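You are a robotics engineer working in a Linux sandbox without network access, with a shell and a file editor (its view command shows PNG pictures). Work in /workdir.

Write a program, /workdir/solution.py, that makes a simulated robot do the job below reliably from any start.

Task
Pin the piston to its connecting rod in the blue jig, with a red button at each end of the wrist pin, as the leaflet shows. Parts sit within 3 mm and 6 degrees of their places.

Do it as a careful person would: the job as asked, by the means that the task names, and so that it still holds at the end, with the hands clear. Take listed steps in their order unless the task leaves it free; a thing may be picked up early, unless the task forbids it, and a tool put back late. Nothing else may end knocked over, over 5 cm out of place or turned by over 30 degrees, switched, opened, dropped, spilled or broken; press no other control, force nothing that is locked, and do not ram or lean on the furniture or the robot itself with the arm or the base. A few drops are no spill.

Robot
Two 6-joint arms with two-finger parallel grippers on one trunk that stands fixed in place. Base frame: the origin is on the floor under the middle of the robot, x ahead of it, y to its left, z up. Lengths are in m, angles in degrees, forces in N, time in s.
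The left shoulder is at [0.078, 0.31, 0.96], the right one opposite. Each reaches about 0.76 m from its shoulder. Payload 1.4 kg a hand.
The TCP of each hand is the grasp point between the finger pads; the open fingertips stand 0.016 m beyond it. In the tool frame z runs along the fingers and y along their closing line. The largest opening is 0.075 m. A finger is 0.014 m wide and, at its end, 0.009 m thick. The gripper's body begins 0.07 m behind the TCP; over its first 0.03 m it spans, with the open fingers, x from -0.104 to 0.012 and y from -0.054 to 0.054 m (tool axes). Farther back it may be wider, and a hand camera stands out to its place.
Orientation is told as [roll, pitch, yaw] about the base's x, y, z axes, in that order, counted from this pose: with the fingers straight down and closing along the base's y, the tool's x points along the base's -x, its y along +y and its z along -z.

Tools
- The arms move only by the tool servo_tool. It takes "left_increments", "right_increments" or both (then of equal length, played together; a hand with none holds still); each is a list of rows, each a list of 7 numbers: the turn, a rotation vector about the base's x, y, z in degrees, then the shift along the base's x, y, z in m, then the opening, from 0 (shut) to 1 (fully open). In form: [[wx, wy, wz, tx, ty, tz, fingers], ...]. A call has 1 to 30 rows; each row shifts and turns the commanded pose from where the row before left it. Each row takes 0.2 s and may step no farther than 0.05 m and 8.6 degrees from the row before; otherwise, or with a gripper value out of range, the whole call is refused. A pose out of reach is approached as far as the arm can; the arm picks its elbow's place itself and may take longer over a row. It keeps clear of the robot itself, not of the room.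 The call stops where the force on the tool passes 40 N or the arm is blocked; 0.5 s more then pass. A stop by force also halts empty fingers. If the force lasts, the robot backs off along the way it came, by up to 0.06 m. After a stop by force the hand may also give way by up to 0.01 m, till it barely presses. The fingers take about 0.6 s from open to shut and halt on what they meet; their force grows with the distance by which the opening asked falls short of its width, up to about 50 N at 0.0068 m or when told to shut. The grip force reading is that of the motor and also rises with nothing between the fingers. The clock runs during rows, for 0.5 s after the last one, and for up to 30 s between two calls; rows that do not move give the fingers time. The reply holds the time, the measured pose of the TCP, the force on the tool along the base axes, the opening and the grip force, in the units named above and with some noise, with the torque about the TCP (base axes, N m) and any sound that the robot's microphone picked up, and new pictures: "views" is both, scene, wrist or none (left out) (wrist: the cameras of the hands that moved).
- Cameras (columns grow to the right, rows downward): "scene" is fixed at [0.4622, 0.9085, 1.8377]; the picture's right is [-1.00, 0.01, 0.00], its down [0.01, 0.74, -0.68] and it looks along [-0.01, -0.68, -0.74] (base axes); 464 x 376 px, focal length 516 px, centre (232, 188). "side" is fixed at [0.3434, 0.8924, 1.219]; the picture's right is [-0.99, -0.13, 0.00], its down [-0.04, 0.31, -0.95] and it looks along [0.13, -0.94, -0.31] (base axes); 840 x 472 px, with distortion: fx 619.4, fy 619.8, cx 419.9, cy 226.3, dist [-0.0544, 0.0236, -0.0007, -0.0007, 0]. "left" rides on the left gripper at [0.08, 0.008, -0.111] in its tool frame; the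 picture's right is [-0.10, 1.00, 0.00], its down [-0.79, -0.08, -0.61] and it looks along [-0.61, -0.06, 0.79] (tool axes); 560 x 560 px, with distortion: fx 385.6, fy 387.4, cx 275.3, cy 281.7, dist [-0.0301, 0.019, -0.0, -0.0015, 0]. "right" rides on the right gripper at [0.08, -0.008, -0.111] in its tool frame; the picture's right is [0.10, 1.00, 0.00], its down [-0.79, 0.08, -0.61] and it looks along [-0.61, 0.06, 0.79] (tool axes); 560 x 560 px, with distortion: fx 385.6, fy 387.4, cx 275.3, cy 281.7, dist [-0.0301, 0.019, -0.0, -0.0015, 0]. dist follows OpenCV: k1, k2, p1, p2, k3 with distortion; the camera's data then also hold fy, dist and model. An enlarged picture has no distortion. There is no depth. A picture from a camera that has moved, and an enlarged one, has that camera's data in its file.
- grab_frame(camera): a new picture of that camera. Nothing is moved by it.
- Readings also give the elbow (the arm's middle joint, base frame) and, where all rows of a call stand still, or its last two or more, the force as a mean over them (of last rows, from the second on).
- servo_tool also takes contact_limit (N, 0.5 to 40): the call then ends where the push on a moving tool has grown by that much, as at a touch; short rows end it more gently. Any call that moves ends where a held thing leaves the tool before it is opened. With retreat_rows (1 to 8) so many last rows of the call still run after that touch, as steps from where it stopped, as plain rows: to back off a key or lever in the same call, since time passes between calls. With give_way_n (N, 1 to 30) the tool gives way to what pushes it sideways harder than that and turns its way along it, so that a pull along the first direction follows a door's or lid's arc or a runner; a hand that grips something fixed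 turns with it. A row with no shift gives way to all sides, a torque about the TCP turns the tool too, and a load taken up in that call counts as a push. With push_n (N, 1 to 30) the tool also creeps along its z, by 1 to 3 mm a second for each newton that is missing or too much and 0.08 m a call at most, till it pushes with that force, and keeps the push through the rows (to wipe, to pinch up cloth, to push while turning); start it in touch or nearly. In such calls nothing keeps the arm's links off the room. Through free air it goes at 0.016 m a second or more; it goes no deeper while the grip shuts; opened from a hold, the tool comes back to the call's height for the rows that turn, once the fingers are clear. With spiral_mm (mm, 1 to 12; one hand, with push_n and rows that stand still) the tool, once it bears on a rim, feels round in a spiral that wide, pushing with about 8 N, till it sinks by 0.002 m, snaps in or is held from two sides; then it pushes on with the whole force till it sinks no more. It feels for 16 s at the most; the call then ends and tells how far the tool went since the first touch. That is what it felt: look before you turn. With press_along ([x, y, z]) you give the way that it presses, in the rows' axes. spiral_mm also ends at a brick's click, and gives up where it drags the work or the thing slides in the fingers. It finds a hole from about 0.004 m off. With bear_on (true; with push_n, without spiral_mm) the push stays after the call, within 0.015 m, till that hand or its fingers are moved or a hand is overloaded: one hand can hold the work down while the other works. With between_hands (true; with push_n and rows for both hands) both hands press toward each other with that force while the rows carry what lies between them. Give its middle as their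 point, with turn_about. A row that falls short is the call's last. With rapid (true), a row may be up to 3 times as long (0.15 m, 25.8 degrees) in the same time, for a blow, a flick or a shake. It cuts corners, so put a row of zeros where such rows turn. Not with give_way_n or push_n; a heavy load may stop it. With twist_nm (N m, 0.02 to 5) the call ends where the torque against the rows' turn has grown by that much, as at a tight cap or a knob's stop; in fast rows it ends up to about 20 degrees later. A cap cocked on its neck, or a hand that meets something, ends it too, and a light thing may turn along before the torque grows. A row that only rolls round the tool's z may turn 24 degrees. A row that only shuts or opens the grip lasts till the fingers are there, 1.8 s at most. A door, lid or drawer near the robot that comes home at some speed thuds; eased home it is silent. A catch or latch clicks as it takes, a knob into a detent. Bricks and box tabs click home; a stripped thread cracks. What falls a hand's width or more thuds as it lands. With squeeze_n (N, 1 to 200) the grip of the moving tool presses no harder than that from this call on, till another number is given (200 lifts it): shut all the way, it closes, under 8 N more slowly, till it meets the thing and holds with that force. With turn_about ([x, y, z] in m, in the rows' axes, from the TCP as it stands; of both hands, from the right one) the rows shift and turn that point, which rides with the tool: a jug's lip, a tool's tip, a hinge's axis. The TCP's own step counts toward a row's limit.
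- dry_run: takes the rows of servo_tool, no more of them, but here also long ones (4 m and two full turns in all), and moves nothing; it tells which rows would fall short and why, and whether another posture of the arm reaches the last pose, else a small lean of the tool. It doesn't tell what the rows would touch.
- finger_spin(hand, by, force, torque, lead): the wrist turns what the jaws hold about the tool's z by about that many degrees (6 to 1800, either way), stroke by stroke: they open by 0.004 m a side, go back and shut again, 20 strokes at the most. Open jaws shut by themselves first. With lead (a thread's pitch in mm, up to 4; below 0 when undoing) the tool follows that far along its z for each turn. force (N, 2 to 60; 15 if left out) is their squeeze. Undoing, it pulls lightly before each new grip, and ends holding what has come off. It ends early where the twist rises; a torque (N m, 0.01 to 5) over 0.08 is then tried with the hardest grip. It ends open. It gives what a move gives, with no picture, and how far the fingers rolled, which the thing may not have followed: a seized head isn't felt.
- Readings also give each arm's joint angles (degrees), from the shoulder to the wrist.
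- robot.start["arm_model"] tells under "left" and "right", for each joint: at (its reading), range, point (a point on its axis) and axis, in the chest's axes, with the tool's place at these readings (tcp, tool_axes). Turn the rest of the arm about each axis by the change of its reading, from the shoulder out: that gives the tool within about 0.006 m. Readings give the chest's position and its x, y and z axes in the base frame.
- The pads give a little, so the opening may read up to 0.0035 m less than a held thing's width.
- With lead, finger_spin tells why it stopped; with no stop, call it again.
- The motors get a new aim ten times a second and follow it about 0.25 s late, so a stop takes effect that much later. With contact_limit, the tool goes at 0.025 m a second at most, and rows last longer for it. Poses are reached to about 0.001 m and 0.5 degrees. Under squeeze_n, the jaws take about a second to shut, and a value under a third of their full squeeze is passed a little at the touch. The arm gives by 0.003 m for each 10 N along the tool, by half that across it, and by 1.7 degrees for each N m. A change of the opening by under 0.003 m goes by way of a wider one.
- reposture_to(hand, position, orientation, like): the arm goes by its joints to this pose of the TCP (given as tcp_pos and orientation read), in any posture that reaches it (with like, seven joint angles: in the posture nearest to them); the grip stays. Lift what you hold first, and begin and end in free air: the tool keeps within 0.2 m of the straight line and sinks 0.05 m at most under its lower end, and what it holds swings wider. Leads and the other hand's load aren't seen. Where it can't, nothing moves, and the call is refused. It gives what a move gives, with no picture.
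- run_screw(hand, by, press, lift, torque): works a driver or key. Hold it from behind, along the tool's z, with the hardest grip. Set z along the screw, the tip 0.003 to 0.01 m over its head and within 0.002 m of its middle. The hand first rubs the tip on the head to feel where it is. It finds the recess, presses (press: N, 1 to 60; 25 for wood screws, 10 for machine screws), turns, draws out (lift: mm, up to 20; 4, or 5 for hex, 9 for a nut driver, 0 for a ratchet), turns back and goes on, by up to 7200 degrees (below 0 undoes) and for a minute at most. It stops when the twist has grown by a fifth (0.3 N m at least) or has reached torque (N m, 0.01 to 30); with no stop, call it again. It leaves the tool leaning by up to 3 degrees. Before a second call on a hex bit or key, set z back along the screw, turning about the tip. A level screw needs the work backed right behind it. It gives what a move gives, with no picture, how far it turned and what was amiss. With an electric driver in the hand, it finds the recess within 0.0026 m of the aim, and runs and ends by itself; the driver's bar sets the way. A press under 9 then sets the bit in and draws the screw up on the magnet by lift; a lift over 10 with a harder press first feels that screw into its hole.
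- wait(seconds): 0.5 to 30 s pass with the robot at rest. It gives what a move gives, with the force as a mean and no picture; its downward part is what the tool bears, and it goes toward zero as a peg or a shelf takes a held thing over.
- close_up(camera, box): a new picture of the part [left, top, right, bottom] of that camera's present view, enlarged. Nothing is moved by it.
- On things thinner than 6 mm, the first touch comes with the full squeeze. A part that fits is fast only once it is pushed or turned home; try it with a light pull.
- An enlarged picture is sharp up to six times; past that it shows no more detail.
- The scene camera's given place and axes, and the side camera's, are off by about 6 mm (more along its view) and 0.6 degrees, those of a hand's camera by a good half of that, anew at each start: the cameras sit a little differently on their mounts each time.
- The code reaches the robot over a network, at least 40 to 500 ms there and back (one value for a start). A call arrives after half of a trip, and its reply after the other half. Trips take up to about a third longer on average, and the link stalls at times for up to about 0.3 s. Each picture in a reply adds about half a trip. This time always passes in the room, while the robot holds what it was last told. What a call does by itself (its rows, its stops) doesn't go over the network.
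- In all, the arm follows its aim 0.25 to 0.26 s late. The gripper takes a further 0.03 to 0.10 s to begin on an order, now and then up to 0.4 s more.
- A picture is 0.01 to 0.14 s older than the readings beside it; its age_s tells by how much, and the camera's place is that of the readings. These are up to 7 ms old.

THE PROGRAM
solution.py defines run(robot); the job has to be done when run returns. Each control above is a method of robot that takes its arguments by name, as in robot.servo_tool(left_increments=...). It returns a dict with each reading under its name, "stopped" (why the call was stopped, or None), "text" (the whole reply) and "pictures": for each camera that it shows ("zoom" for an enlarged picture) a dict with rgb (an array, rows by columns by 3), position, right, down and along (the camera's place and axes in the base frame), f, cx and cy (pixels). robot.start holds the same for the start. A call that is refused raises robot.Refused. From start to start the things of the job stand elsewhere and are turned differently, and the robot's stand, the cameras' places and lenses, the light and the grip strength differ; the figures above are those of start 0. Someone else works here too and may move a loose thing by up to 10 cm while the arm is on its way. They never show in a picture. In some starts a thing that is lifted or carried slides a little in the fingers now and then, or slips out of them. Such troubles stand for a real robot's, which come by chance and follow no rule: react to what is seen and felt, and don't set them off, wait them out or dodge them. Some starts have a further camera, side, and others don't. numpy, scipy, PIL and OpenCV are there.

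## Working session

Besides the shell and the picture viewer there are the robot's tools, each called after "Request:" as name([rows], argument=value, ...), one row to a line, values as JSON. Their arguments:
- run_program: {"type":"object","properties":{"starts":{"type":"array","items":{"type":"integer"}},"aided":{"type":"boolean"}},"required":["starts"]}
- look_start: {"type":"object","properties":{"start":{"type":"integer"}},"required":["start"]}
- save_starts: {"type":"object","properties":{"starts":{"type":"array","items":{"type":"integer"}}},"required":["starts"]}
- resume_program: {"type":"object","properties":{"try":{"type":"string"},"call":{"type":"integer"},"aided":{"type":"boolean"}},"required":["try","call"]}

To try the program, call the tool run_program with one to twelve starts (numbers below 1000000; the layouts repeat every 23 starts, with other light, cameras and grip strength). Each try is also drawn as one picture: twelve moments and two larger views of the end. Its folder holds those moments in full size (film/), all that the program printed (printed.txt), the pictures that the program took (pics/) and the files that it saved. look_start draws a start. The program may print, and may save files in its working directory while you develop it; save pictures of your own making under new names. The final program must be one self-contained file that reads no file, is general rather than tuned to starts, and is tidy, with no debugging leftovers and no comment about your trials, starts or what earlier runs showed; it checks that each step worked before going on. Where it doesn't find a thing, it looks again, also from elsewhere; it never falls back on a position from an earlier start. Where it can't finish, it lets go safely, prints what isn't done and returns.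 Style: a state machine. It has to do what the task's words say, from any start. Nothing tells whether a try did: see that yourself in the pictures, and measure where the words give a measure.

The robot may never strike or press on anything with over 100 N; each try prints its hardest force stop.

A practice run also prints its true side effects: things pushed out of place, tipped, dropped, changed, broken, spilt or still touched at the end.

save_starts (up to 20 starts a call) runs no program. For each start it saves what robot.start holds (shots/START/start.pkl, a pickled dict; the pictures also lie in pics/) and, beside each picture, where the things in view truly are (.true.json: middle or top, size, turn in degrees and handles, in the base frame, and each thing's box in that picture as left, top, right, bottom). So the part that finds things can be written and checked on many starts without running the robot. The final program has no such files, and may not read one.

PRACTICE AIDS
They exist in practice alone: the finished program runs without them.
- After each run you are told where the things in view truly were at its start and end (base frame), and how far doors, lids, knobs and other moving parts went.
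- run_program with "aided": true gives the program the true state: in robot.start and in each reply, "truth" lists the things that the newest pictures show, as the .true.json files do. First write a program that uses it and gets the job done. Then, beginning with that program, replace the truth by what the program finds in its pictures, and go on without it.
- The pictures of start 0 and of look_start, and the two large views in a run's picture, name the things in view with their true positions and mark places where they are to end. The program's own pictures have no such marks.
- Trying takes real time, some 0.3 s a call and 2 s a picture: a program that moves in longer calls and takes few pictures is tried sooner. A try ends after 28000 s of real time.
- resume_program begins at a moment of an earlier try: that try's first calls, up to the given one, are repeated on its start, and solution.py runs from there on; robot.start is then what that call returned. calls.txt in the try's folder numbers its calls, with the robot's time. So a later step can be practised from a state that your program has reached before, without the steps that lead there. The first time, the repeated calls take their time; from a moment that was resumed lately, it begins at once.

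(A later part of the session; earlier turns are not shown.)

```bash
cd /workdir; cat src/10_geom.py src/20_shapes.py
```

```text
import copy
import functools
import itertools

import cv2
import numpy as np
from scipy import ndimage
from scipy.spatial.distance import cdist
from scipy.spatial.transform import Rotation

MM = 1e-3
X, Y, Z = np.eye(3)


class Setback(Exception):
    """A step did not go as meant."""


# ---------------------------------------------------------------- poses

def unit(v):
    return v / np.maximum(np.linalg.norm(v, axis=-1, keepdims=True), 1e-12)


def turn(axis, degrees):
    return cv2.Rodrigues(unit(np.asarray(axis, float)) * np.radians(degrees))[0]


def rotvec(R):
    return Rotation.from_matrix(R).as_rotvec()


def square_up(R):
    u, _, vt = np.linalg.svd(R)
    return u @ vt


def pose(p=(0, 0, 0), R=None):
    T = np.eye(4)
    T[:3, 3] = p
    if R is not None:
        T[:3, :3] = R
    return T


def inv(T):
    return pose(-T[:3, :3].T @ T[:3, 3], T[:3, :3].T)


def apply(T, points):
    return np.asarray(points) @ T[:3, :3].T + T[:3, 3]


def moved(T, step):
    """T shifted by step[:3] and turned by step[3:] about its own origin."""
    step = np.r_[step, np.zeros(6 - len(step))]
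    return pose(T[:3, 3] + step[:3], cv2.Rodrigues(step[3:])[0] @ T[:3, :3])


def gap(A, B):
    """The step that takes pose A to pose B."""
    return np.r_[B[:3, 3] - A[:3, 3], rotvec(B[:3, :3] @ A[:3, :3].T)]


def swing(a, b):
    """The smallest rotation that takes direction a to direction b."""
    axis = np.cross(a, b)
    if np.linalg.norm(axis) < 1e-9:
        return np.eye(3) if a @ b > 0 else turn(np.cross(a, [0.6, 0.48, 0.64]), 180)
    return turn(axis, np.degrees(np.arctan2(np.linalg.norm(axis), a @ b)))


def angle(a, b):
    return np.degrees(np.arccos(np.clip(unit(a) @ unit(b), -1, 1)))


def heading(v):
    return np.degrees(np.arctan2(v[1], v[0]))


def wrap(degrees, period=360):
    return (degrees + period / 2) % period - period / 2


def spread(shift_mm, turn_degrees):
    """A covariance of a pose from its standard deviations."""
    return np.diag(np.r_[np.ones(3) * shift_mm * MM, np.radians(np.ones(3) * turn_degrees)] ** 2)


def hinged(cov, lever):
    """The same covariance for an origin that lies at lever from the centre of the turns."""
    J = np.eye(6)
    J[:3, 3:] = np.cross(np.eye(3), lever).T
    return J @ cov @ J.T


# ---------------------------------------------------------------- shapes

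def circle(r, n=48, centre=(0, 0), span=None):
    a = np.arange(n) * 2 * np.pi / n if span is None else np.radians(np.linspace(*span, n))
    return np.c_[centre[0] + r * np.cos(a), centre[1] + r * np.sin(a)]


def rectangle(x0, x1, y0, y1, r=0.0):
    if r == 0:
        return np.array([[x1, y1], [x0, y1], [x0, y0], [x1, y0]], float)
    corners = rectangle(x0 + r, x1 - r, y0 + r, y1 - r)
    return np.vstack([circle(r, 4, c, (90 * i, 90 * i + 90)) for i, c in enumerate(corners)])


def ring(outline, level, axis=2):
    return np.insert(np.asarray(outline, float), axis, level, axis=1)


class Shape:
    """Edges for matching pictures and convex solids for hiding and clearance. Built in mm."""

    def __init__(self, skin=-0.3):
        self.skin = skin * MM
        self.edge_list, self.solid_list, self.corner_list = [], [], []

    def loft(self, rings, edges=True, solid=True):
        P = np.array(rings, float) * MM
        Q = np.roll(P, -1, 1)
        area = np.cross(P[0] - P[0].mean(0), Q[0] - P[0].mean(0)).sum(0)
        sign = np.sign(area @ (P[-1].mean(0) - P[0].mean(0)))
        sides = unit(sign * np.cross(Q[1:] - P[:-1], P[1:] - Q[:-1]))
        cap = np.broadcast_to(unit(sign * area), (1, *P.shape[1:]))
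        N = np.concatenate([-cap, sides, cap])
        if edges:
            for group in ((P, Q, N[:-1], N[1:]), (P[:-1], P[1:], np.roll(sides, 1, 1), sides)):
                self.edge_list.append(np.stack(group, -2).reshape(-1, 4, 3))
        if solid:
            normals = np.vstack([N[0, :1], N[-1, :1], sides.reshape(-1, 3)])
            self.solid_list.append(np.c_[normals, (P.reshape(-1, 3) @ normals.T).max(0)])
            self.corner_list.append(P.reshape(-1, 3))
        return self

    def prism(self, outline, low, high, axis=2, **flags):
        return self.loft([ring(outline, low, axis), ring(outline, high, axis)], **flags)

    def box(self, x0, x1, y0, y1, z0, z1, r=0.0, **flags):
        if r == 0:
            return self.prism(rectangle(x0, x1, y0, y1), z0, z1, **flags)
        steps = [(r * (1 - np.sin(a)), r * (1 - np.cos(a))) for a in np.radians([5, 30, 60, 90])]
        levels = [(i, z0 + h) for i, h in steps] + [(i, z1 - h) for i, h in steps[::-1]]
        rings = [ring(rectangle(x0 + i, x1 - i, y0 + i, y1 - i, r - i), z) for i, z in levels]
        i = 0.45 * r
        return self.loft(rings, solid=False).box(x0 + i, x1 - i, y0 + i, y1 - i, z0 + i, z1 - i, edges=False)

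    def lathe(self, profile, centre=(0, 0), axis=2, n=48, **flags):
        return self.loft([ring(circle(r, n, centre), h, axis) for r, h in profile], **flags)

    def line(self, points, normals, closed=True):
        """An outline drawn on a face."""
        P = np.array(points, float) * MM
        N = np.broadcast_to(normals, P.shape)
        E = np.stack([P, np.roll(P, -1, 0), N, 0 * N], 1)
        self.edge_list.append(E if closed else E[:-1])
        return self

    def done(self):
        E = np.concatenate(self.edge_list)
        self.a, self.b, self.n1, self.n2 = E.transpose(1, 0, 2)
        self.drawn = ~self.n2.any(1)
        self.crease = (self.n1 * self.n2).sum(1) < np.cos(np.radians(33))
        self.planes = np.vstack(self.solid_list)
        self.firsts = np.cumsum([0] + [len(s) for s in self.solid_list[:-1]])
        self.corners = np.vstack(self.corner_list)
        self.middle = (self.corners.min(0) + self.corners.max(0)) / 2
        self.radius = np.linalg.norm(self.corners - self.middle, axis=1).max()
        return self

    def facing(self, eye):
        """The edges that would show from the eye if nothing stood before them."""
        sight = unit(eye - (self.a + self.b) / 2)
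        front1, front2 = (self.n1 * sight).sum(1), (self.n2 * sight).sum(1)
        return np.flatnonzero(np.where(self.drawn, front1 > 0.15, ((front1 > 0) != (front2 > 0)) | self.crease & (front1 > 0)))

    def distance(self, points):
        """A lower bound of the distance to the solids; negative inside."""
        d = points @ self.planes[:, :3].T - self.planes[:, 3]
        return np.maximum.reduceat(d, self.firsts, 1).min(1)

    def hides(self, points, eye, skin=0.15 * MM):
        """Whether the solids, shrunk by skin, stand between each point and the eye."""
        ray = eye - points
        along = np.clip(((self.middle - points) * ray).sum(1) / (ray * ray).sum(1), 0, 1)
        near = np.linalg.norm(points + along[:, None] * ray - self.middle, axis=1) < self.radius - min(skin, 0)
        hidden = np.zeros(len(points), bool)
        if near.any():
            planes = self.planes.astype(np.float32)
            a = points[near].astype(np.float32) @ planes[:, :3].T - (planes[:, 3] - np.float32(skin))
            b = (self.planes[:, :3] @ eye - self.planes[:, 3] + skin).astype(np.float32)
            with np.errstate(divide='ignore', invalid='ignore'):
                t = a / (a - b)
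            enter = np.maximum.reduceat(np.where(a > 0, np.where(b > 0, 2, t), 0), self.firsts, 1)
            leave = np.minimum.reduceat(np.where((b > 0) & (a <= 0), t, 1), self.firsts, 1)
            hidden[near] = (enter < leave).any(1)
        return hidden


class Balls:
    """A rough shape made of balls (x, y, z, radius; in m)."""

    skin = 0.0

    def __init__(self, balls):
        self.centres, self.radii = balls[:, :3], balls[:, 3]
        self.middle = self.centres.mean(0)
        self.radius = (np.linalg.norm(self.centres - self.middle, axis=1) + self.radii).max()

    def distance(self, points):
        return (np.linalg.norm(points[:, None] - self.centres, axis=2) - self.radii).min(1)

    def hides(self, points, eye, skin):
        ray, offset = points - eye, self.centres - eye
        square = (ray * ray).sum(1, keepdims=True)
        along = np.clip(ray @ offset.T / square, 0, 1)
        return ((offset ** 2).sum(1) - along * (2 * ray @ offset.T - along * square) < self.radii ** 2).any(1)


# ---------------------------------------------------------------- the things (mm)

def piston_shape():
    """Origin on the pin's bore; x from crown to skirt, z along the bore."""
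    s = Shape().lathe([(50.2, -38.2), (51, -37.4), (51, -18.6)], axis=0, n=72)
    for x in (-33.6, -32.2, -29.1, -27.7, -24.9, -21.0):
        s.line(ring(circle(51, 72), x, 0), ring(circle(1, 72), 0, 0))
    boss = [(-18.6, -19.1), (13.3, -19.1), (19.2, -13.2), (19.2, 13.2), (13.3, 19.1), (-18.6, 19.1)]
    for g in (1, -1):
        s.prism(boss, g * 13.1, g * 49.8)
        s.line(ring(circle(12.2), g * 49.8), g * Z).line(ring(circle(12.2), g * 13.1), -g * Z)
        outer, inner = (g * circle(r, 17, span=(-39.8, 39.8)) for r in (51, 46.4))
        s.prism(np.vstack([outer, inner[::-1]]), -18.6, 20.9, axis=0, solid=False)
        for k in range(0, 16, 4):
            s.prism([*outer[k:k + 5:2], 1.003 * inner[k + 4], 1.003 * inner[k]], -18.6, 20.9, axis=0, edges=False)
        arc = g * circle(51, 13, span=(-28, 28))
        patch = np.vstack([ring(arc, -14.1, 0), ring(arc[::-1], 17, 0)])
        s.line(patch, unit(patch * [0, 1, 1]))
        for h in (1, -1):
            s.box(-18.6, 12.8, h * 19.1, h * 40, g * 26.4, g * 30.9)
    return s.done()


def rod_shape():
    """Origin in the middle of the small end; x towards the big end, z along the bores."""
    s = Shape().lathe([(15.9, -12), (17.2, -10.7), (17.2, 10.7), (15.9, 12)])
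    side = np.vstack([circle(37, 12, span=(0, 55)), [(21, 44), (-21, 44)], circle(37, 12, span=(125, 180))])
    s.prism(np.vstack([side[:-1], -side[:-1]]) + [145.4, 0], -12, 12, solid=False)
    s.lathe([(37, -12), (37, 12)], centre=(145.4, 0), n=24, edges=False).box(124.4, 166.4, -44, 44, -12, 12, edges=False)
    flank = np.array([(12, 9), (100.3, 12.8), (118, 24.9)])
    s.prism(np.vstack([flank, flank[::-1] * [1, -1]]), -7.3, 7.3, solid=False)
    for part in (flank[:2], flank[1:]):
        s.prism(np.vstack([part, part[::-1] * [1, -1]]), -7.3, 7.3, edges=False)
    for g in (1, -1):
        for outline in (circle(12.2), circle(13.6), circle(28.1, 64, (145.4, 0))):
            s.line(ring(outline, g * 12), g * Z)
        s.line(ring([(26, -5.3), (98, -8.6), (98, 8.6), (26, 5.3)], g * 7.3), g * Z)
        s.lathe([(6, 166.4), (6, 174)], centre=(g * 36, 0), axis=0, n=6, edges=False)
    return s.done()


def plug_shape(radius, half, chamfer, hole):
    s = Shape().lathe([(radius - chamfer, -half), (radius, chamfer - half), (radius, half - chamfer), (radius - chamfer, half)])
    return s.line(ring(circle(hole), half), Z).line(ring(circle(hole), -half), -Z).done()


def add_seat(s, top):
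    """The pads and V-blocks on which the piston lies."""
    s.box(-19.3, 23.6, -20.7, 20.7, top, top + 2.8).box(-38, -19.8, -14.9, 14.9, top, top + 1.5)
    for g in (1, -1):
        s.prism([(g * 21.2, top), (g * 53.4, top), (g * 53.4, top + 30.1), (g * 50.6, top + 30.1)], -37.6, -20.1, axis=0)
    return s


def jig_shape():
    """Origin under the peg; x towards the platform for the big end."""
    s = add_seat(Shape().box(-59.3, 233.4, -61.3, 61.3, 0, 12.2, 1.5), 12.2)
    s.box(-49.5, -38.7, -29.5, 29.5, 12.2, 34.5, 1.5).box(117.6, 226.5, -51.4, 51.4, 12.2, 51.4, 1)
    for g in (1, -1):
        s.box(117.6, 226.5, g * 47.6, g * 51.3, 51.4, 57)
    s.lathe([(1.95, 15), (1.95, 23.1), (1.15, 23.9)], n=16)
    return s.line(ring(rectangle(127, 217.3, 21.5, 39.8), -51.4, 1), -Y).done()


def cradle_shape():
    return add_seat(Shape().box(-49.2, 34.4, -57.2, 57.2, 0, 7.6, 1.5), 7.6).done()


def strip_shape():
    s = Shape().box(-68.6, 68.6, -20.9, 20.9, 0, 7.6, 1.5).lathe([(6.5, 7.6), (6.5, 21), (4.2, 22.7)], n=24)
    for x in (-47.8, 47.8):
        s.lathe([(1.9, 7.6), (1.9, 15), (1, 16)], centre=(x, 0), n=12)
    return s.done()


FINGER = np.array([(15, -4.7, 7.1, -0.25, 2.65), (-11.4, -28.8, 7.2, 0.8, 7.3), (-28, -42.2, 7.3, 1.5, 14.2),
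                   (-45, -72, 8, 2, 26), (-61, -94, 8, 2, 26)])  # z, from x, to x, inner and outer face


@functools.lru_cache(maxsize=32)
def hand_shape(width):
    """The gripper in its tool frame; only the outline of the fingers' ends is matched."""
    s, h = Shape(skin=-1.5), width / 2
    for g in (1, -1):
        rings = [ring(rectangle(x0, x1, g * (h + inner), g * (h + outer)), z) for z, x0, x1, inner, outer in FINGER]
        s.loft(rings[:3], solid=False)
        for k in range(len(rings) - 1):
            s.loft(rings[k:k + 2], edges=False)
    s.edge_list = [E[E[:, :2, 2].max(1) > FINGER[2, 0] * MM + 1e-6] for E in s.edge_list]
    s.box(-98, 10, -h - 22, h + 22, -70, -55, edges=False).box(-104, 12, -54, 54, -100, -70, edges=False).done()
    s.crease[:] = False
    return s
```

```bash
cd /workdir; cat src/30_fit.py
```

```text
# ---------------------------------------------------------------- pictures

class Node:
    """A pose told in its parent's frame, and the shape that rides on it."""

    def __init__(self, value, shape=None, parent=None):
        self.value, self.shape, self.parent, self.owner = value, shape, parent, self

    @property
    def local(self):
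        return self.owner.value

    def under(self, parent):
        """A node with another parent that goes on sharing this one's value."""
        twin = copy.copy(self)
        twin.parent = parent
        return twin

    @property
    def T(self):
        return self.local if self.parent is None else self.parent.T @ self.local

    @property
    def p(self):
        return self.T[:3, 3]

    def chain(self):
        return [self] + ([] if self.parent is None else self.parent.chain())

    def step(self, change):
        self.value = moved(self.value, change)

    def towards(self, value):
        return gap(self.value, value)

    def slopes(self, points, directions):
        """How far points that ride on this node go along the directions for each part of a step."""
        axes = np.eye(3) if self.parent is None else self.parent.T[:3, :3]
        return np.hstack([directions @ axes, np.cross(points - self.p, directions) @ axes])

    def frozen(self):
        return Node(self.T, self.shape)

    def distance(self, points):
        return self.shape.distance(apply(inv(self.T), points))

    def hides(self, points, eye, skin=None):
        back = inv(self.T)
        return self.shape.hides(apply(back, points), apply(back, eye), self.shape.skin if skin is None else skin)


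def ramp(x, zero, one):
    return np.clip((x - zero) / (one - zero), 0, 1)


def remembered(method):
    def recall(self, key):
        if (method, key) not in self.memory:
            self.memory[method, key] = method(self, key).astype(np.float16)
        return self.memory[method, key]
    return recall


class View:
    """An undistorted picture, the node of the camera that took it, and the arms that stood in its way."""

    def __init__(self, picture, camera, screens=(), tint=None, zone=(np.zeros(3), np.inf)):
        self.camera, self.screens, self.rgb = camera, list(screens), np.ascontiguousarray(picture['rgb'])
        self.zone = zone  # the ball within which edges are matched
        if tint is not None:
            self.tint = tint
        self.f, self.centre = picture['f'], np.array([picture['cx'], picture['cy']]) - 0.5
        if 'dist' in picture:
            K = np.array([[self.f, 0, self.centre[0]], [0, picture['fy'], self.centre[1]], [0, 0, 1]])
            square = K.copy()
            square[1, 1] = self.f
            self.rgb = cv2.undistort(self.rgb, K, np.array(picture['dist'], float), None, square)
        self.size = np.array(self.rgb.shape[1::-1])
        self.memory, self.unexplained = {}, np.ones(self.rgb.shape[:2], np.float32)

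    def without(self, bodies):
        """The same view with the edges of known bodies muted."""
        twin = copy.copy(self)
        twin.memory, twin.unexplained = {}, self.unexplained.copy()
        for body in bodies:
            outline = Outline(self, body, bodies, 1000)
            for pixel in np.rint(outline.pixels).astype(int).tolist():
                cv2.circle(twin.unexplained, pixel, round(4 * outline.grain), 0, -1)
        return twin

    def project(self, points):
        q = apply(inv(self.camera.T), points)
        return self.centre + self.f * q[..., :2] / np.maximum(q[..., 2:], 1e-3)

    def slopes(self, points, directions):
        """How the points' pixels move along directions of the picture as the points move."""
        C = self.camera.T
        q = apply(inv(C), points)
        depth = np.maximum(q[:, 2:], 1e-3)
        return np.c_[directions, -(directions * q[:, :2] / depth).sum(1)] * self.f / depth @ C[:3, :3].T

    def inside(self, pixels, margin=3):
        return ((pixels >= margin) & (pixels <= self.size - 1 - margin)).all(-1)

    def sees(self, points, screens=()):
        seen = self.inside(self.project(points))
        for screen in (*self.screens, *screens):
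            if seen.any():
                seen[seen] = ~screen.hides(points[seen], self.camera.p)
        return seen

    def smooth(self, scale, rows=slice(None), columns=slice(None)):
        return cv2.GaussianBlur(self.rgb[rows, columns].astype(np.float32), (0, 0), 0.6 * scale)

    def sample(self, image, pixels):
        cells = np.clip(np.rint(pixels), 0, self.size - 1).astype(int)
        return image[cells[..., 1], cells[..., 0]].astype(np.float32)

    def tint(self):
        """The camera's colour cast, read from the grey gripper at the foot of a hand's picture."""
        w, h = self.size
        patch = np.log(self.smooth(2)[-h // 7:, w // 3:2 * w // 3] + 8)
        return np.median(-np.diff(patch).reshape(-1, 2), axis=0)

    @remembered
    def colour(self, name):
        """For each pixel, how well it has the named colour."""
        light = np.log(self.smooth(2) + 8)
        a, b = np.moveaxis(-np.diff(light) - self.tint, 2, 0)
        if name == 'red':
            return ramp(a - np.maximum(b, 0), 0.15, 0.35)
        if name == 'blue':
            return ramp(a + b, -0.15, -0.3)
        if name == 'grey':
            return ramp(a + b, 0.29, 0.21) * ramp(a + b, -0.3, -0.15) * ramp(abs(a), 0.22, 0.13)
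        if name == 'wood':
            return ramp(np.hypot(a - 0.125, b - 0.2), 0.11, 0.07)
        bright = ramp(light[..., 1] - np.median(light[..., 1]), -0.8, -0.5)
        return bright * ramp(a + b, -0.25, -0.1) * ramp(a, 0.3, 0.22) * ramp(b, 0.5, 0.38)

    @remembered
    def edges(self, level):
        """For each of eight directions, how near each cell of level x level pixels is to an edge across it."""
        small = cv2.resize(self.smooth(max(level, 1.5)), None, fx=1 / level, fy=1 / level, interpolation=cv2.INTER_AREA)
        gx, gy = (colour_step(cv2.Sobel(small, -1, *d) / 4, 2 * small) for d in ((1, 0), (0, 1)))
        xx, xy, yy = (gx * gx).sum(2), (gx * gy).sum(2), (gy * gy).sum(2)
        power, facing = xx + yy, np.arctan2(2 * xy, xx - yy)
        strength = power / (power + (0.05 * level ** 0.5) ** 2) * cv2.resize(self.unexplained, power.shape[::-1], interpolation=cv2.INTER_AREA)
        maps = []
        for k in range(8):
            m = (strength * np.maximum(np.cos(facing - k * np.pi / 4), 0) ** 1.5).astype(np.float32)
            maps.append(cv2.GaussianBlur(m, (0, 0), 0.7) - 0.8 * cv2.GaussianBlur(m, (0, 0), 5))
        return np.array(maps) / 0.5

    def evidence(self, level, pixels, normals):
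        maps = self.edges(level)
        k = np.rint(np.arctan2(normals[..., 1], normals[..., 0]) * 8 / np.pi).astype(np.int32) % 8
        u, v = (np.clip((pixels[..., i] + 0.5) / level, 0, maps.shape[2 - i] - 1).astype(np.int32) for i in (0, 1))
        return maps.ravel()[(k * maps.shape[1] + v) * maps.shape[2] + u].astype(np.float32)


def colour_step(difference, total):
    """A change of colour relative to the brightness, with a change of hue counting more than one of shade."""
    step = difference / (total + 50) * 2
    grey = step.mean(-1, keepdims=True)
    return np.concatenate([grey, 1.15 * (step - grey)], -1)


class Outline:
    """Evenly spaced points on those edges of a body that a view can see."""

    def __init__(self, view, body, screens=(), most=300):
        self.view, self.body = view, body
        S, T, eye = body.shape, body.T, view.camera.p
        chosen = S.facing(apply(inv(T), eye))
        ends = view.project(apply(T, np.stack([S.a[chosen], S.b[chosen]])))
        length = np.minimum(np.linalg.norm(ends[1] - ends[0], axis=1), 1500) + 1e-9
        total = np.cumsum(length)
        spacing = max(3, total[-1] / (6 * most))
        marks = np.arange(spacing / 2, total[-1], spacing)
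        k = np.searchsorted(total, marks)
        edge, part = chosen[k], 1 - (total[k] - marks) / length[k]
        local = S.a[edge] + part[:, None] * (S.b - S.a)[edge]
        world = apply(T, local)
        keep = np.flatnonzero(view.inside(view.project(world)) & (np.linalg.norm(world - view.zone[0], axis=1) < view.zone[1]))
        share = len(keep) / max(len(world), 1)
        keep = keep[::1 + len(keep) // (2 * most)]
        keep = keep[~body.hides(world[keep], eye, 0.15 * MM)]
        exposed = len(keep)
        for screen in (*view.screens, *screens):
            if screen is not body:
                keep = keep[~screen.hides(world[keep], eye)]
        self.share = share * len(keep) / max(exposed, 1)
        self.edge, self.part, self.local = edge[keep], part[keep], local[keep]
        self.pixels = view.project(world[keep])
        self.normal = unit((ends[1] - ends[0])[k[keep]])[:, ::-1] * [1, -1]
        self.grain = max(1.0, 0.4 * MM * view.f / np.linalg.norm(apply(T, S.middle) - eye))

    def __len__(self):
        return len(self.local)

    @property
    def points(self):
        return apply(self.body.T, self.local)

    def search(self, reach):
        """Find the picture's strongest edges within reach (pixels) across each point."""
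        scale = 1 if reach <= 6 else 2 if reach <= 18 else 4
        n = int(np.ceil(reach / scale)) + 2
        offsets = np.arange(-n, n + 1) * float(scale)
        line = self.pixels[:, None] + offsets[:, None] * self.normal[:, None]
        along = scale * self.normal[:, None, ::-1] * [1, -1]
        low, high = np.maximum(self.pixels.min(0) - reach - 6 * scale, 0).astype(int), (self.pixels.max(0) + reach + 7 * scale).astype(int)
        patch = self.view.smooth(scale, slice(low[1], high[1]), slice(low[0], high[0]))
        colour = sum(cv2.remap(patch, (line - low + k * along).astype(np.float32), None, cv2.INTER_LINEAR,
                               borderMode=cv2.BORDER_REPLICATE) for k in (-1.5, 0, 1.5)) / 3
        g = np.linalg.norm(colour_step(colour[:, 2:] - colour[:, :-2], colour[:, 2:] + colour[:, :-2]), axis=2)
        left, mid, right = g[:, :-2], g[:, 1:-1], g[:, 2:]
        peak = np.where((mid > left) & (mid >= right) & (mid > 0.025), mid, 0)
        best = np.argsort(-peak, 1)[:, :5]
        shift = 0.5 * (left - right) / np.minimum(left - 2 * mid + right, -1e-9)
        strength = np.take_along_axis(peak, best, 1)
        self.found = np.take_along_axis(offsets[2:-2] + scale * np.clip(shift, -0.5, 0.5), best, 1)
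        self.strength = strength ** 2 / (strength ** 2 + 0.07 ** 2) * np.sqrt(strength / (strength[:, :1] + 1e-9))

    def misfit(self, width):
        """Each point's distance from the edge found for it, and its weight."""
        miss = self.found - ((self.view.project(self.points) - self.pixels) * self.normal).sum(1)[:, None]
        odds = self.strength * np.exp(-0.5 * (miss / width) ** 2)
        total = odds.sum(1)
        return (odds * miss).sum(1) / (total + 1e-9), total / (total + 0.15)

    def agreement(self):
        """The share of the points that lie on an edge of the picture."""
        return float(self.misfit(0.9 * self.grain)[1].mean())


def agreement(outlines, doubt=0.0):
    shares = np.array([o.share for o in outlines])
    return float(shares @ [o.agreement() for o in outlines] / (shares.sum() + doubt)) if outlines else 0.0


# ---------------------------------------------------------------- what is known

class Belief:
    """A set of nodes with their joint covariance, corrected by laying shapes on the edges of pictures."""

    def __init__(self):
        self.nodes, self.P = [], np.zeros((0, 0))
        self.random = np.random.default_rng(0)

    def rows(self, node):
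        i = self.nodes.index(node)
        return slice(6 * i, 6 * i + 6)

    def reset(self, node, cov):
        if node not in self.nodes:
            self.nodes.append(node)
            self.P = np.pad(self.P, (0, 6))
        self.loosen(node, cov, keep=0)

    def loosen(self, node, cov, keep=1.0):
        rows = self.rows(node)
        self.P[rows] *= keep
        self.P[:, rows] *= keep
        self.P[rows, rows] += cov

    def drop(self, node):
        if node in self.nodes:
            self.P = np.delete(np.delete(self.P, self.rows(node), 0), self.rows(node), 1)
            self.nodes.remove(node)

    def save(self):
        return [node.value for node in self.nodes], self.P.copy()

    def extended(self, saved):
        """A saved state together with the nodes that have been added since."""
        values, P = self.save()
        P[:len(saved[1]), :len(saved[1])] = saved[1]
        return saved[0] + values[len(saved[0]):], P

    def restore(self, saved):
        self.P = saved[1].copy()
        for node, value in zip(self.nodes, saved[0]):
            node.value = value

    def slopes(self, body, observer, points, directions):
        """How far points of a body go along the directions, as seen from the observer, with each unknown."""
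        J = np.zeros((len(points), len(self.P)))
        for sign, start in ((1, body), (-1, observer)):
            for node in start.chain():
                if node.owner in self.nodes:
                    J[:, self.rows(node.owner)] += sign * node.slopes(points, directions)
        return J

    def pixel_slopes(self, outline, directions):
        points = outline.points
        return self.slopes(outline.body, outline.view.camera, points, outline.view.slopes(points, directions))

    def shift(self, change):
        for node, step in zip(self.nodes, change.reshape(-1, 6)):
            node.step(step)

    def seed(self, outlines):
        """Try many states within the uncertainty and go to the one whose outlines meet most edges."""
        root = np.linalg.cholesky(self.P)
        thin = [slice(None, None, 1 + len(o) // 90) for o in outlines]
        moves = [np.stack([self.pixel_slopes(o, np.tile(d, (len(o), 1)))[t] @ root for d in np.eye(2)], 1)
                 for o, t in zip(outlines, thin)]
        stacked = np.concatenate(moves).reshape(-1, len(root))
        _, sizes, modes = np.linalg.svd(stacked, full_matrices=False)
        sizes, modes = sizes[:8] / np.sqrt(len(stacked) / 2), modes[:8]
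        if sizes[0] < 1.5 * min(o.grain for o in outlines):
            return
        guesses, width = np.zeros((1, len(modes))), np.full(len(modes), 1.2)
        for count in (4000, 2000, 1000):
            level = int(np.clip(np.ceil((width * sizes).max() / 5), 2, 6))
            trials = guesses[self.random.integers(len(guesses), size=count)] + self.random.normal(0, width, (count, len(modes)))
            score = -0.003 * (trials ** 2).sum(1)
            for o, t, move in zip(outlines, thin, moves):
                pixels = o.pixels[t] + np.einsum('kn,pcn->kpc', trials, move @ modes.T, optimize=True)
                score += o.view.evidence(level, pixels, o.normal[t]).mean(1) / len(outlines)
            guesses, width = trials[np.argsort(-score)[:12]], np.minimum(0.5 * width, 0.8 * level / sizes)
        self.shift(root @ modes.T @ guesses[0])

    def align(self, body, observer, T):
        """Go to the likeliest state in which the observer has the body at T."""
        corners = np.repeat(0.1 * np.eye(3), 3, 0)
        for _ in range(4):
            J = self.slopes(body, observer, apply(body.T, corners), np.tile(np.eye(3), (3, 1)))
            miss = (apply(observer.T @ T, corners[::3]) - apply(body.T, corners[::3])).ravel()
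            self.shift(self.P @ J.T @ np.linalg.solve(J @ self.P @ J.T + (0.5 * MM) ** 2 * np.eye(9), miss))

    def fit(self, views, bodies, screens=(), reaches=(9, 5, 3), prior=None):
        """Correct the state till the bodies' edges lie on those of the views; returns their outlines.

        With prior, a saved state, the present one is only the place to start from."""
        def outlines(most):
            return [o for o in (Outline(view, body, screens, most) for view in views for body in bodies) if len(o) >= 8]

        means, P = prior or self.save()
        H = info = np.linalg.inv(P)
        seen = [] if prior else outlines(150)
        if seen:
            self.seed(seen)
        for reach in reaches:
            seen = outlines(300 if reach == reaches[-1] else 150)
            for o in seen:
                o.search(reach * o.grain)
            slopes = [self.pixel_slopes(o, o.normal) for o in seen]
            for width in np.maximum(reach * np.array([0.45, 0.35, 0.27, 0.2]), 0.8):
                H, g = info.copy(), info @ np.concatenate([n.towards(m) for n, m in zip(self.nodes, means)])
                for o, J in zip(seen, slopes):
                    miss, weight = o.misfit(width * o.grain)
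                    weight = weight / (o.grain ** 2 * (0.3 + 0.5 * width ** 2) * max(1, len(o) / 60))
                    H += J.T @ (J * weight[:, None])
                    g += J.T @ (weight * miss)
                self.shift(np.linalg.solve(H, g))
        self.P = np.linalg.inv(H)
        self.P = (self.P + self.P.T) / 2
        return seen
```

```bash
cd /workdir; cat src/35_find.py src/50_world.py
```

```text
# ---------------------------------------------------------------- finding things

class Kind:
    """A sort of thing: how it looks, how it can rest on a level surface, and the turns that leave it unchanged."""

    def __init__(self, name, shape, colour, probes, rests, pitch, twins=(np.eye(3),), levels=(), weight=0.0, balance=0.0):
        self.name, self.shape, self.colour, self.pitch = name, shape, colour, pitch * MM
        self.levels, self.weight, self.balance = levels, weight, balance * MM * X
        self.probes = np.array(probes, float) * MM
        self.rests = np.array([turn(Z, yaw) @ R for R, yaws in rests for yaw in yaws])
        self.heights = np.array([self.height(R) for R in self.rests])
        self.twins = np.array([pose(R=R) for R in twins])
        self.alike = np.einsum('aij,bik,tkj->abt', self.rests, self.rests, np.array(twins), optimize=True).max(2) > 2.8
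        self.template = functools.cache(self.template)

    def height(self, R):
        return -(self.shape.corners @ R[2]).min()

    def template(self, key, count=56):
        """Points on the edges that show from the direction key, and the edges' directions."""
        S, sight = self.shape, unit(np.array(key, float))
        camera = Node(pose(S.middle + 0.4 * sight, swing(Z, -sight)))
        blank = {'rgb': np.empty((1200, 1200, 0)), 'f': 800, 'cx': 600, 'cy': 600}
        outline = Outline(View(blank, camera), Node(pose(), S), most=3 * count)
        chosen, room = [], np.full(len(outline), np.inf)
        for _ in range(count):
            chosen.append(np.argmax(np.minimum(room, 999) * np.where(S.drawn[outline.edge], 0.7, 1)))
            room = np.minimum(room, np.linalg.norm(outline.pixels - outline.pixels[chosen[-1]], axis=1))
        return outline.local[chosen], unit(S.b - S.a)[outline.edge[chosen]]


def match_tile(view, kind, cells):
    """How well each way of resting on each of some neighbouring cells fits the view's edges and colours."""
    middle, lift = cells.mean(0), kind.heights[:, None, None] * Z
    sight = unit(view.camera.p - middle - lift[:, 0] - kind.rests @ kind.shape.middle)
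    keys = np.rint(5 * np.einsum('kij,ki->kj', kind.rests, sight)).astype(int)
    points, tangents = np.array([kind.template(tuple(key)) for key in keys]).swapaxes(0, 1) @ kind.rests.swapaxes(1, 2)
    pixels = view.project(middle + lift + points)
    normals = (view.project(middle + lift + points + MM * tangents) - pixels)[..., ::-1] * [1, -1]
    probes = view.project(middle + lift + kind.probes @ kind.rests.swapaxes(1, 2))
    anchor = middle + kind.heights.mean() * Z
    centre, places = view.project(anchor), view.project(cells - middle + anchor)
    depth = (cells - middle + anchor - view.camera.p) @ view.camera.T[:3, 2]
    level = int(np.clip(np.rint(0.65 * kind.pitch * view.f / depth.mean()), 2, 8))

    def carried(template):
        scale = (depth.mean() / depth).astype(np.float32)[:, None, None, None]
        return places.astype(np.float32)[:, None, None] + scale * (template - centre).astype(np.float32)

    return view.evidence(level, carried(pixels), normals).mean(2) + 0.4 * view.sample(view.colour(kind.colour), carried(probes)).mean(2)


def halo(view, kind, centres):
    """How much of its own colour would surround a thing at each of these places."""
    around = ring(circle(1.3 * kind.shape.radius, 12), 0) @ view.camera.T[:3, :3].T
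    return view.sample(view.colour(kind.colour), view.project(centres[:, None] + around)).mean(1)


def candidates(views, kind, cells, screens):
    """Resting poses on the cells (points on the surfaces that things may lie on), the likeliest first."""
    core, views = cells + kind.heights.mean() * Z, [view.without(screens) for view in views]
    seen = np.array([view.sees(core, screens) for view in views])
    tones = np.array([view.sample(view.colour(kind.colour), view.project(core)) for view in views])
    likely = (seen * tones).sum(0) > 0.3 * np.maximum(seen.sum(0), 1)
    if kind.colour == 'red':
        halos = np.array([halo(view, kind, core[likely]) for view in views])
        likely[likely] = (seen[:, likely] * halos).sum(0) < 0.25 * seen[:, likely].sum(0)
    cells, seen = cells[likely], seen[:, likely]
    tiles = np.unique(np.floor(cells[:, :2] / 0.06), axis=0, return_inverse=True)[1].ravel()
    score = np.zeros((len(cells), len(kind.rests)))
    for tile in range(tiles.max(initial=-1) + 1):
        inside = np.flatnonzero(tiles == tile)
        weight = np.full(len(inside), 0.6)
        for i in np.argsort(-seen[:, inside].mean(1) + 0.5 * np.array([np.linalg.norm(v.camera.p - cells[inside[0]]) for v in views]))[:4]:
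            shown = seen[i, inside]
            if shown.any():
                score[inside[shown]] += match_tile(views[i], kind, cells[inside[shown]])
                weight += shown
        score[inside] /= weight[:, None]
    while score.max(initial=0) > 0:
        i, rest = np.unravel_index(score.argmax(), score.shape)
        yield pose(cells[i] + kind.heights[rest] * Z, kind.rests[rest])
        apart = np.linalg.norm(cells - cells[i], axis=1)
        score[np.ix_(apart < 1.9 * kind.pitch, kind.alike[rest])] = 0
        score[apart < 0.04] -= 0.01


def hue(views, body, kind, screens):
    """The share of the body's probe points that show its colour."""
    points = apply(body.T, kind.probes)
    values = np.concatenate([view.sample(view.colour(kind.colour), view.project(points[view.sees(points, screens)])) for view in views])
    return float(values.mean()) if len(values) else 0.0


def find(views, kind, cells, screens=(), doubt=spread([4, 4, 3], 6), count=16):
    """The quality and the pose of the best match for a thing of this kind. The cameras are taken as right."""
    best = 0.0, None
    for tried, T in enumerate(itertools.islice(candidates(views, kind, cells, screens), count)):
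        if best[0] > 0.72 - 0.01 * tried:
            break
        body, belief = Node(T, kind.shape), Belief()
        belief.reset(body, doubt)
        near = sorted(views, key=lambda v: np.linalg.norm(v.camera.p - body.p) - v.sees(apply(T, kind.probes), screens).mean())[:4]
        outlines = belief.fit(near, [body], screens)
        quality = agreement(outlines, 0.2) * min(1, 0.5 + hue(near, body, kind, screens))
        best = max(best, (quality, body.T), key=lambda match: match[0])
    return best


def lattice(low, high, pitch, z):
    axes = [np.arange(a, b + pitch / 2, pitch) for a, b in zip(low, high)]
    return np.stack(np.meshgrid(*axes, [z], indexing='ij'), -1).reshape(-1, 3)


def yaws(period, step):
    return np.arange(0, period, step)


FLAT, FLIP = np.eye(3), turn(X, 180)
ROUND = [turn(Z, spin) @ R for R in (FLAT, FLIP) for spin in yaws(360, 15)]
JIG = Kind('jig', jig_shape(), 'blue', [(x, y, 12) for x in (10, 45, 80) for y in (-45, 45)] + [(x, y, 50) for x in (130, 205) for y in (-30, 30)],
           [(FLAT, yaws(360, 5))], 10, levels=(12.2, 51.4))
CRADLE = Kind('cradle', cradle_shape(), 'grey', [(x, y, 8) for x in (-36, 20) for y in (-48, 0, 48)], [(FLAT, yaws(360, 6))], 6, levels=(9,))
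STRIP = Kind('strip', strip_shape(), 'grey', [(x, y, 8) for x in (-52, -20, 20, 52) for y in (-11, 11)], [(FLAT, yaws(180, 5))], 5, levels=(7.6,))
PISTON = Kind('piston', piston_shape(), 'grey', [(x, *yz) for x in (-30, 5) for yz in circle(35, 4)],
              [(turn(X, roll), yaws(360, 12)) for roll in yaws(180, 18)] + [(turn(Y, tilt), yaws(180, 12)) for tilt in (-90, 90)],
              8, [FLAT, FLIP], weight=4.8, balance=-16)
ROD = Kind('rod', rod_shape(), 'grey', [(x, 0, 7) for x in (22, 45, 70, 95, 110)] + [(145, y, 12) for y in (-36, 36)],
           [(FLAT, yaws(360, 4))], 6, [FLAT, FLIP], weight=5.6, balance=105)
PIN = Kind('pin', plug_shape(11.7, 31.5, 1.5, 7.5), 'mirror', [(0, 0, z) for z in (-24, -12, 0, 12, 24)], [(FLAT, [0]), (turn(Y, 90), yaws(180, 10))], 4, ROUND, weight=1.2)
BUTTON = Kind('button', plug_shape(11.6, 9, 1.2, 2.5), 'red', [(*xy, 0) for xy in circle(7, 4)],
              [(FLAT, [0]), (turn(Y, 90), yaws(180, 15)), (turn(Y, 27), yaws(360, 30))], 3, ROUND, weight=0.15)


# ---------------------------------------------------------------- the workplace

TABLE = 0.73
REGION = np.array([(0.2, -0.55), (0.8, 0.6)])  # the part of the table that the arms can touch
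REACH = 0.69
PLINTH = (0.16, 0.93)  # front and top of the plate on which the arms stand
CELL = 0.01
SURVEYS = [[(0.36, 0.18, 1.02, -25, -28), (0.47, 0.28, 0.975, -80, -21), (0.34, 0.07, 0.99, 35, -22), (0.26, 0.11, 1.0, -20, 0),
            (0.28, 0.26, 1.02, 0, -12)],
           [(0.40, 0.10, 1.00, -15, -20), (0.42, 0.33, 1.00, -60, -15), (0.38, 0.14, 0.99, 55, -15), (0.27, 0.08, 0.98, -10, -5),
            (0.27, 0.36, 1.0, -10, 0)]]
REST = (0.24, 0.33, 1.01, 0, -12)  # these are the left hand's; the right hand's are their mirror images


def stance(arm, x, y, z, course, lean):
    g = 1 if arm.side == 'left' else -1
    return tool((x, g * y, z), g * course, lean)


def level(T, z=TABLE):
    return pose([*T[:2, 3], z], turn(Z, heading(T[:3, 0])))


class Thing(Node):
    def __init__(self, kind, T):
        super().__init__(T, kind.shape)
        self.kind, self.fitted, self.missing = kind, False, False


class Ground:
    """Where the table is bare, and how far each place is from things that are not known by name."""

    def __init__(self, views, things):
        self.size = np.rint((REGION[1] - REGION[0]) / CELL).astype(int) + 1
        cells = lattice(*REGION, CELL, TABLE)
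        seen = np.array([view.sees(cells, things) for view in views])
        self.bare = (seen & self.wood(views, cells)).any(0).reshape(self.size)
        self.bare = ndimage.binary_opening(self.bare, np.ones((2, 2)))
        covered = self.footprints(things)
        self.bare |= covered
        on_table = self.footprint(cells[ndimage.binary_opening(self.bare, iterations=2).ravel()])
        solid = seen.any(0).reshape(self.size) & ~self.bare & ~ndimage.binary_dilation(covered) & np.maximum.accumulate(on_table, 0)
        solid = ndimage.binary_opening(solid, np.ones((2, 2)))
        self.open = on_table.any(1, keepdims=True) & np.maximum.accumulate(self.bare[::-1], 0)[::-1]
        self.clutter = ndimage.binary_dilation(ndimage.binary_opening(solid, np.ones((3, 3))))
        self.covered = seen.any(0).reshape(self.size) & ~self.bare
        depth, layers = ndimage.distance_transform_edt(solid), []
        for k in range(32):
            points = cells[solid.ravel()] + k * CELL * Z
            solid[solid] = ~(np.array([view.sees(points) for view in views]) & self.wood(views, points)).any(0)
            layers.append(solid & (k < 10 + 1.5 * depth))
        self.wall = REGION[0, 1] + CELL * ((self.bare.sum(0) > 5).argmax() - 0.5)
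        self.room = (ndimage.distance_transform_edt(~np.stack(layers, 2)) - 0.5) * CELL

    @staticmethod
    def wood(views, points):
        return np.array([view.sample(view.colour('wood'), view.project(points)) > 0.5 for view in views])

    def index(self, points):
        return np.moveaxis((points - [*REGION[0], TABLE]) / CELL, -1, 0)

    def footprint(self, points):
        mask = np.zeros(self.size, np.uint8)
        return cv2.fillConvexPoly(mask, cv2.convexHull(np.rint(self.index(points)[1::-1].T).astype(np.int32)), 1) > 0

    def footprints(self, things):
        return np.any([self.footprint(apply(t.T, t.shape.corners)) for t in things], 0)

    def read(self, grid, points):
        return ndimage.map_coordinates(grid.astype(float), self.index(points)[:grid.ndim], order=1, mode='nearest')

    def distance(self, points):
        """How far the points are from clutter, from the wall at the table's right end and from the plinth."""
        return np.min([self.read(self.room, points), points[:, 1] - self.wall, (points[:, ::2] - PLINTH).max(1)], 0)


class World:
    """The arms and the things on the table, kept up to date with the hands' cameras."""

    def __init__(self, robot):
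        self.robot, self.belief = robot, Belief()
        self.arms = [Arm(robot, self.belief, side) for side in ('left', 'right')]
        self.things, self.ground = [], None

    def other(self, arm):
        return self.arms[arm is self.arms[0]]

    def all(self, kind):
        return [thing for thing in self.things if thing.kind is kind]

    @property
    def jig(self):
        return self.all(JIG)[0]

    def add(self, kind, T):
        thing = Thing(kind, T)
        self.things.append(thing)
        self.set_down(thing, T)
        return thing

    def set_down(self, thing, T, doubt=spread([8, 8, 3], 5)):
        thing.parent, thing.value = None, level(T) if thing.kind.levels else T
        self.belief.reset(thing, spread([30, 30, 0.2], [0.05, 0.05, 10]) if thing.kind.levels else doubt)

    def take(self, arm, thing, seen, grip):
        """The fingers have shut on a thing that was seen at a pose, and have drawn it straight between them."""
        T, closing = inv(arm.hand.T) @ seen, grip[:3, 1]
        middle = apply(T, grip[:3, 3])
        R = swing(T[:3, :3] @ closing, Y) @ T[:3, :3]
        thing.parent, thing.value = arm.hand, pose(middle * [1, 0, 1] - R @ grip[:3, 3], R)
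        self.belief.reset(thing, hinged(spread([2, 0.6, 2], [1.5, 4, 1.5]), thing.value[:3, 3]))
        arm.held, arm.bearing = thing, True

    def doubt(self, part):
        """Allow for a part having slid in the fingers or been nudged."""
        for thing in self.things:
            if thing.parent is not None:
                self.belief.loosen(thing, hinged(spread([1, 0.15, 1], [0.4, 2, 0.4]), thing.value[:3, 3]))
            elif thing is part:
                self.belief.loosen(thing, spread([1.5, 1.5, 0.3], 1.5))
            elif thing.fitted:
                self.belief.loosen(thing, spread([0.3, 0.3, 0.1], 0.3))

    def forget(self, thing):
        self.things.remove(thing)
        self.belief.drop(thing)

    def picture(self, arm, focus=None, radius=0.085):
        """A view from the arm's camera, enlarged about a point if one is given."""
        other = self.other(arm)
        screens = [arm.hand, other.hand, Node(pose(), Balls(other.balls(other.q)[-23:] + [0, 0, 0, 0.004]))]
        if focus is None:
            picture = self.robot.grab_frame(camera=arm.side)['pictures'][arm.side]
            arm.read_picture(picture)
            return View(picture, arm.camera, screens, arm.tint)
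        lens = self.robot.start['pictures'][arm.side]
        q, size = apply(inv(arm.camera.T), focus), np.array(lens['rgb'].shape[1::-1])
        half = np.clip(lens['f'] * radius / q[2], size.min() / 10, size.min() / 2)
        centre = np.clip([lens['cx'], lens['cy']] + lens['f'] * q[:2] / q[2], half, size - half)
        box = np.rint([*(centre - half), *(centre + half)]).astype(int).tolist()
        picture = self.robot.close_up(camera=arm.side, box=box)['pictures']['zoom']
        arm.read_picture(picture)
        return View(picture, arm.camera, screens, arm.tint, (focus, 1.25 * radius))

    def cells(self, kind, others, low=REGION[0], high=REGION[1]):
        """The places between low and high where a thing of this kind could lie."""
        table = lattice(np.maximum(low, REGION[0]), np.minimum(high, REGION[1]), kind.pitch, TABLE)
        cells = [table]
        for stand in others if not kind.levels else ():
            near = table[np.linalg.norm(table - apply(stand.T, stand.shape.middle), axis=1) < stand.shape.radius]
            cells += [near[stand.distance(near + (z - 1) * MM * Z) < 0] + z * MM * Z for z in stand.kind.levels]
        cells = np.vstack(cells)
        for thing in others:
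            core = cells + kind.heights.mean() * Z
            near = np.flatnonzero(np.linalg.norm(core - apply(thing.T, thing.shape.middle), axis=1) < thing.shape.radius)
            cells = np.delete(cells, near[thing.distance(core[near]) < (-0.007 if thing.kind.levels else 0.004)], 0)
        around = cells[:, None] + ring(circle(min(kind.shape.radius, 0.06) + 0.012, 10), 0)
        ground = self.ground
        allowed = ground.open & ~ground.clutter if kind in (PIN, BUTTON) else ndimage.binary_dilation(ground.open, np.ones((1, 11)))
        within_reach = cdist(cells[:, :2], [arm.chain.points[0, :2] for arm in self.arms]).min(1) < REACH
        return cells[within_reach & (ground.read(ground.covered, around).mean(1) < 0.6) & (ground.read(allowed, cells) > 0.5)]

    # ------------------------------------------------------------ the survey

    def snapshot(self, arm):
        """A view that stays valid when the arm has moved on."""
        view = self.picture(arm)
        hand = Node(arm.hand.value, arm.hand.shape, arm.joints.under(arm.base))
        self.belief.reset(hand, SLACK)
        view.camera, view.screens = arm.camera.under(hand), [hand] + [screen.frozen() for screen in view.screens[1:]]
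        if arm.tint is None:
            arm.tint = view.tint
            self.belief.fit([view], [hand])
        return view

    def sight_jig(self, views):
        """Find the jig in single views, as the cameras' places are only roughly known at first."""
        belief, cells = self.belief, lattice(*REGION, JIG.pitch, TABLE)
        sights = [(quality, inv(view.camera.T) @ T, view) for view in views
                  for quality, T in [find([view], JIG, cells, doubt=spread([10, 10, 15], 3), count=2)] if quality]
        sights.sort(key=lambda sight: -sight[0])
        if not sights or sights[0][0] < 0.45:
            raise Setback('the jig was not seen')
        jig = self.add(JIG, sights[0][2].camera.T @ sights[0][1])
        prior = belief.save()
        for quality, T, view in sights:
            before, tries = belief.save(), []
            for aligned in (False, True):
                if aligned:
                    belief.align(jig, view.camera, T)
                tries.append((agreement(belief.fit([view], [jig], prior=before if aligned else None), 0.05), belief.save()))
                belief.restore(before)
                if tries[0][0] > max(quality, 0.6):
                    break
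            belief.restore(max(tries + [(0.6, before)], key=lambda t: t[0])[1])
        belief.fit(views, [jig], prior=prior)
        return prior

    def take_stock(self, views):
        """Find the things that are missing from the list in the views of a survey."""
        belief = self.belief
        if self.things:
            prior = belief.save()
            for view in views:
                self.correct([view])
            belief.P = prior[1]
            for thing in self.correct(views, prior):
                if not thing.fitted and thing.kind is not JIG:
                    self.forget(thing)
            prior = None
        else:
            prior = self.sight_jig(views)
        for kinds in ((STRIP, ROD, PISTON, CRADLE), (BUTTON, BUTTON, PIN)):
            self.ground = Ground(views, self.things)
            for kind in kinds:
                if len(self.all(kind)) < kinds.count(kind):
                    quality, T = find(views, kind, self.cells(kind, self.things), self.things)
                    if quality > 0.54:
                        self.add(kind, T)
            belief.fit(views, self.things, self.things, prior=prior and belief.extended(prior))
            prior = None
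        self.ground = Ground(views, self.things)
        for view in views:
            belief.drop(view.screens[0])

    # ------------------------------------------------------------ keeping track

    def correct(self, views, prior=None):
        """Fit all things to the views; returns those that are plainly not where they were thought to be."""
        belief, bodies, astray = self.belief, list(self.things), []
        before, hands = belief.save(), [arm.hand for arm in self.arms if arm.held]
        while True:
            if prior or len(views) == 1:
                outlines = belief.fit(views, bodies, self.things, prior=prior)
            else:
                for view in sorted(views, key=lambda view: any(view.camera.parent is thing.parent for thing in self.things)):
                    belief.fit([view], bodies + hands, self.things, reaches=(9, 4))
                outlines = belief.fit(views, bodies + hands, self.things, reaches=(5, 3), prior=before)
            for body in bodies:
                own = [o for o in outlines if o.body is body]
                body.shown, body.quality = sum(o.share for o in own), agreement(own)
                if body.parent:
                    body.quality = min([body.quality] + [o.agreement() + 0.05 for o in own if o.share > 0.3])
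                body.missing &= body.quality < 0.6
            doubtful = [b for b in bodies if b.shown > 0.25 and b.quality < (0.6 if b.parent else 0.42)]
            worst = min(doubtful, key=lambda b: b.quality - bool(b.parent), default=None)
            if worst is None:
                return astray
            belief.restore(before)
            bodies.remove(worst)
            astray.append(worst)

    def retrace(self, thing, views):
        """Look for a thing that has moved, first close by and then farther off."""
        belief, before, tries = self.belief, self.belief.save(), []
        guesses = [(pose(), spread(4, 7), 0)]
        if thing.parent:
            down, doubt = -thing.parent.T[2, :3] * [1, 0, 1], hinged(spread([4, 0.5, 4], [2, 7, 2]), thing.value[:3, 3])
            slips = [pose(slide * down, turn(Y, sag)) for sag in (0, 12, -12, 25, -25, 40, -40) for slide in (0, 0.009, 0.018)]
            guesses = [(pose(), 0 * doubt, 0.07)] + [(slip, doubt, 0) for slip in slips]
        for slip, doubt, head_start in guesses:
            thing.value = slip @ thing.value
            belief.loosen(thing, doubt)
            quality = agreement(belief.fit(views, [thing], self.things), 0.05) + head_start
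            tries.append((quality * (thing.kind is PIN or hue(views, thing, thing.kind, ()) > 0.4), belief.save()))
            belief.restore(before)
            if tries[-1][0] > 0.66:
                break
        quality, state = max(tries, key=lambda t: t[0])
        if quality > 0.53:
            belief.restore(state)
            return True
        if thing.parent or thing.fitted:
            return False
        others = [t for t in self.things if t is not thing]
        quality, T = find(views, thing.kind, self.cells(thing.kind, others, thing.p[:2] - 0.13, thing.p[:2] + 0.13), others)
        if quality < 0.52:
            return False
        self.set_down(thing, T)
        belief.fit(views, [thing], self.things)
        return True

    def likeliest(self, thing, poses, views):
        """Put a thing at that one of some poses which the views bear out best."""
        def support(T):
            thing.value = T
            outlines = [o for o in (Outline(view, thing, self.things) for view in views) if len(o) >= 8]
            for o in outlines:
                o.search(3 * o.grain)
            return sum(o.share * (o.agreement() - 0.5) for o in outlines)

        self.set_down(thing, max(poses, key=support), spread([0.5, 0.5, 1.5], 1))

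    def look(self, *views):
        """Bring the state up to date; returns the things that were not found."""
        before, astray = self.belief.save(), self.correct(views)
        for held in [thing for thing in astray if thing.parent]:
            self.belief.restore(before)
            held.missing = not self.retrace(held, [view for view in views if view.camera.parent is held.parent])
            if held.missing:
                return [held]
            astray = self.correct(views)
        if any(thing.parent or thing.kind is JIG for thing in astray):
            for arm in self.arms:
                self.belief.loosen(arm.hand, 9 * SLACK)
            for thing in self.things:
                self.belief.loosen(thing, spread([1.5, 1.5, 0.3], 0.3))
            astray = self.correct(views)
        for thing in astray:
            thing.missing = thing.parent is None and thing.kind is not JIG and not self.retrace(thing, views)
        return [thing for thing in astray if thing.missing]
```

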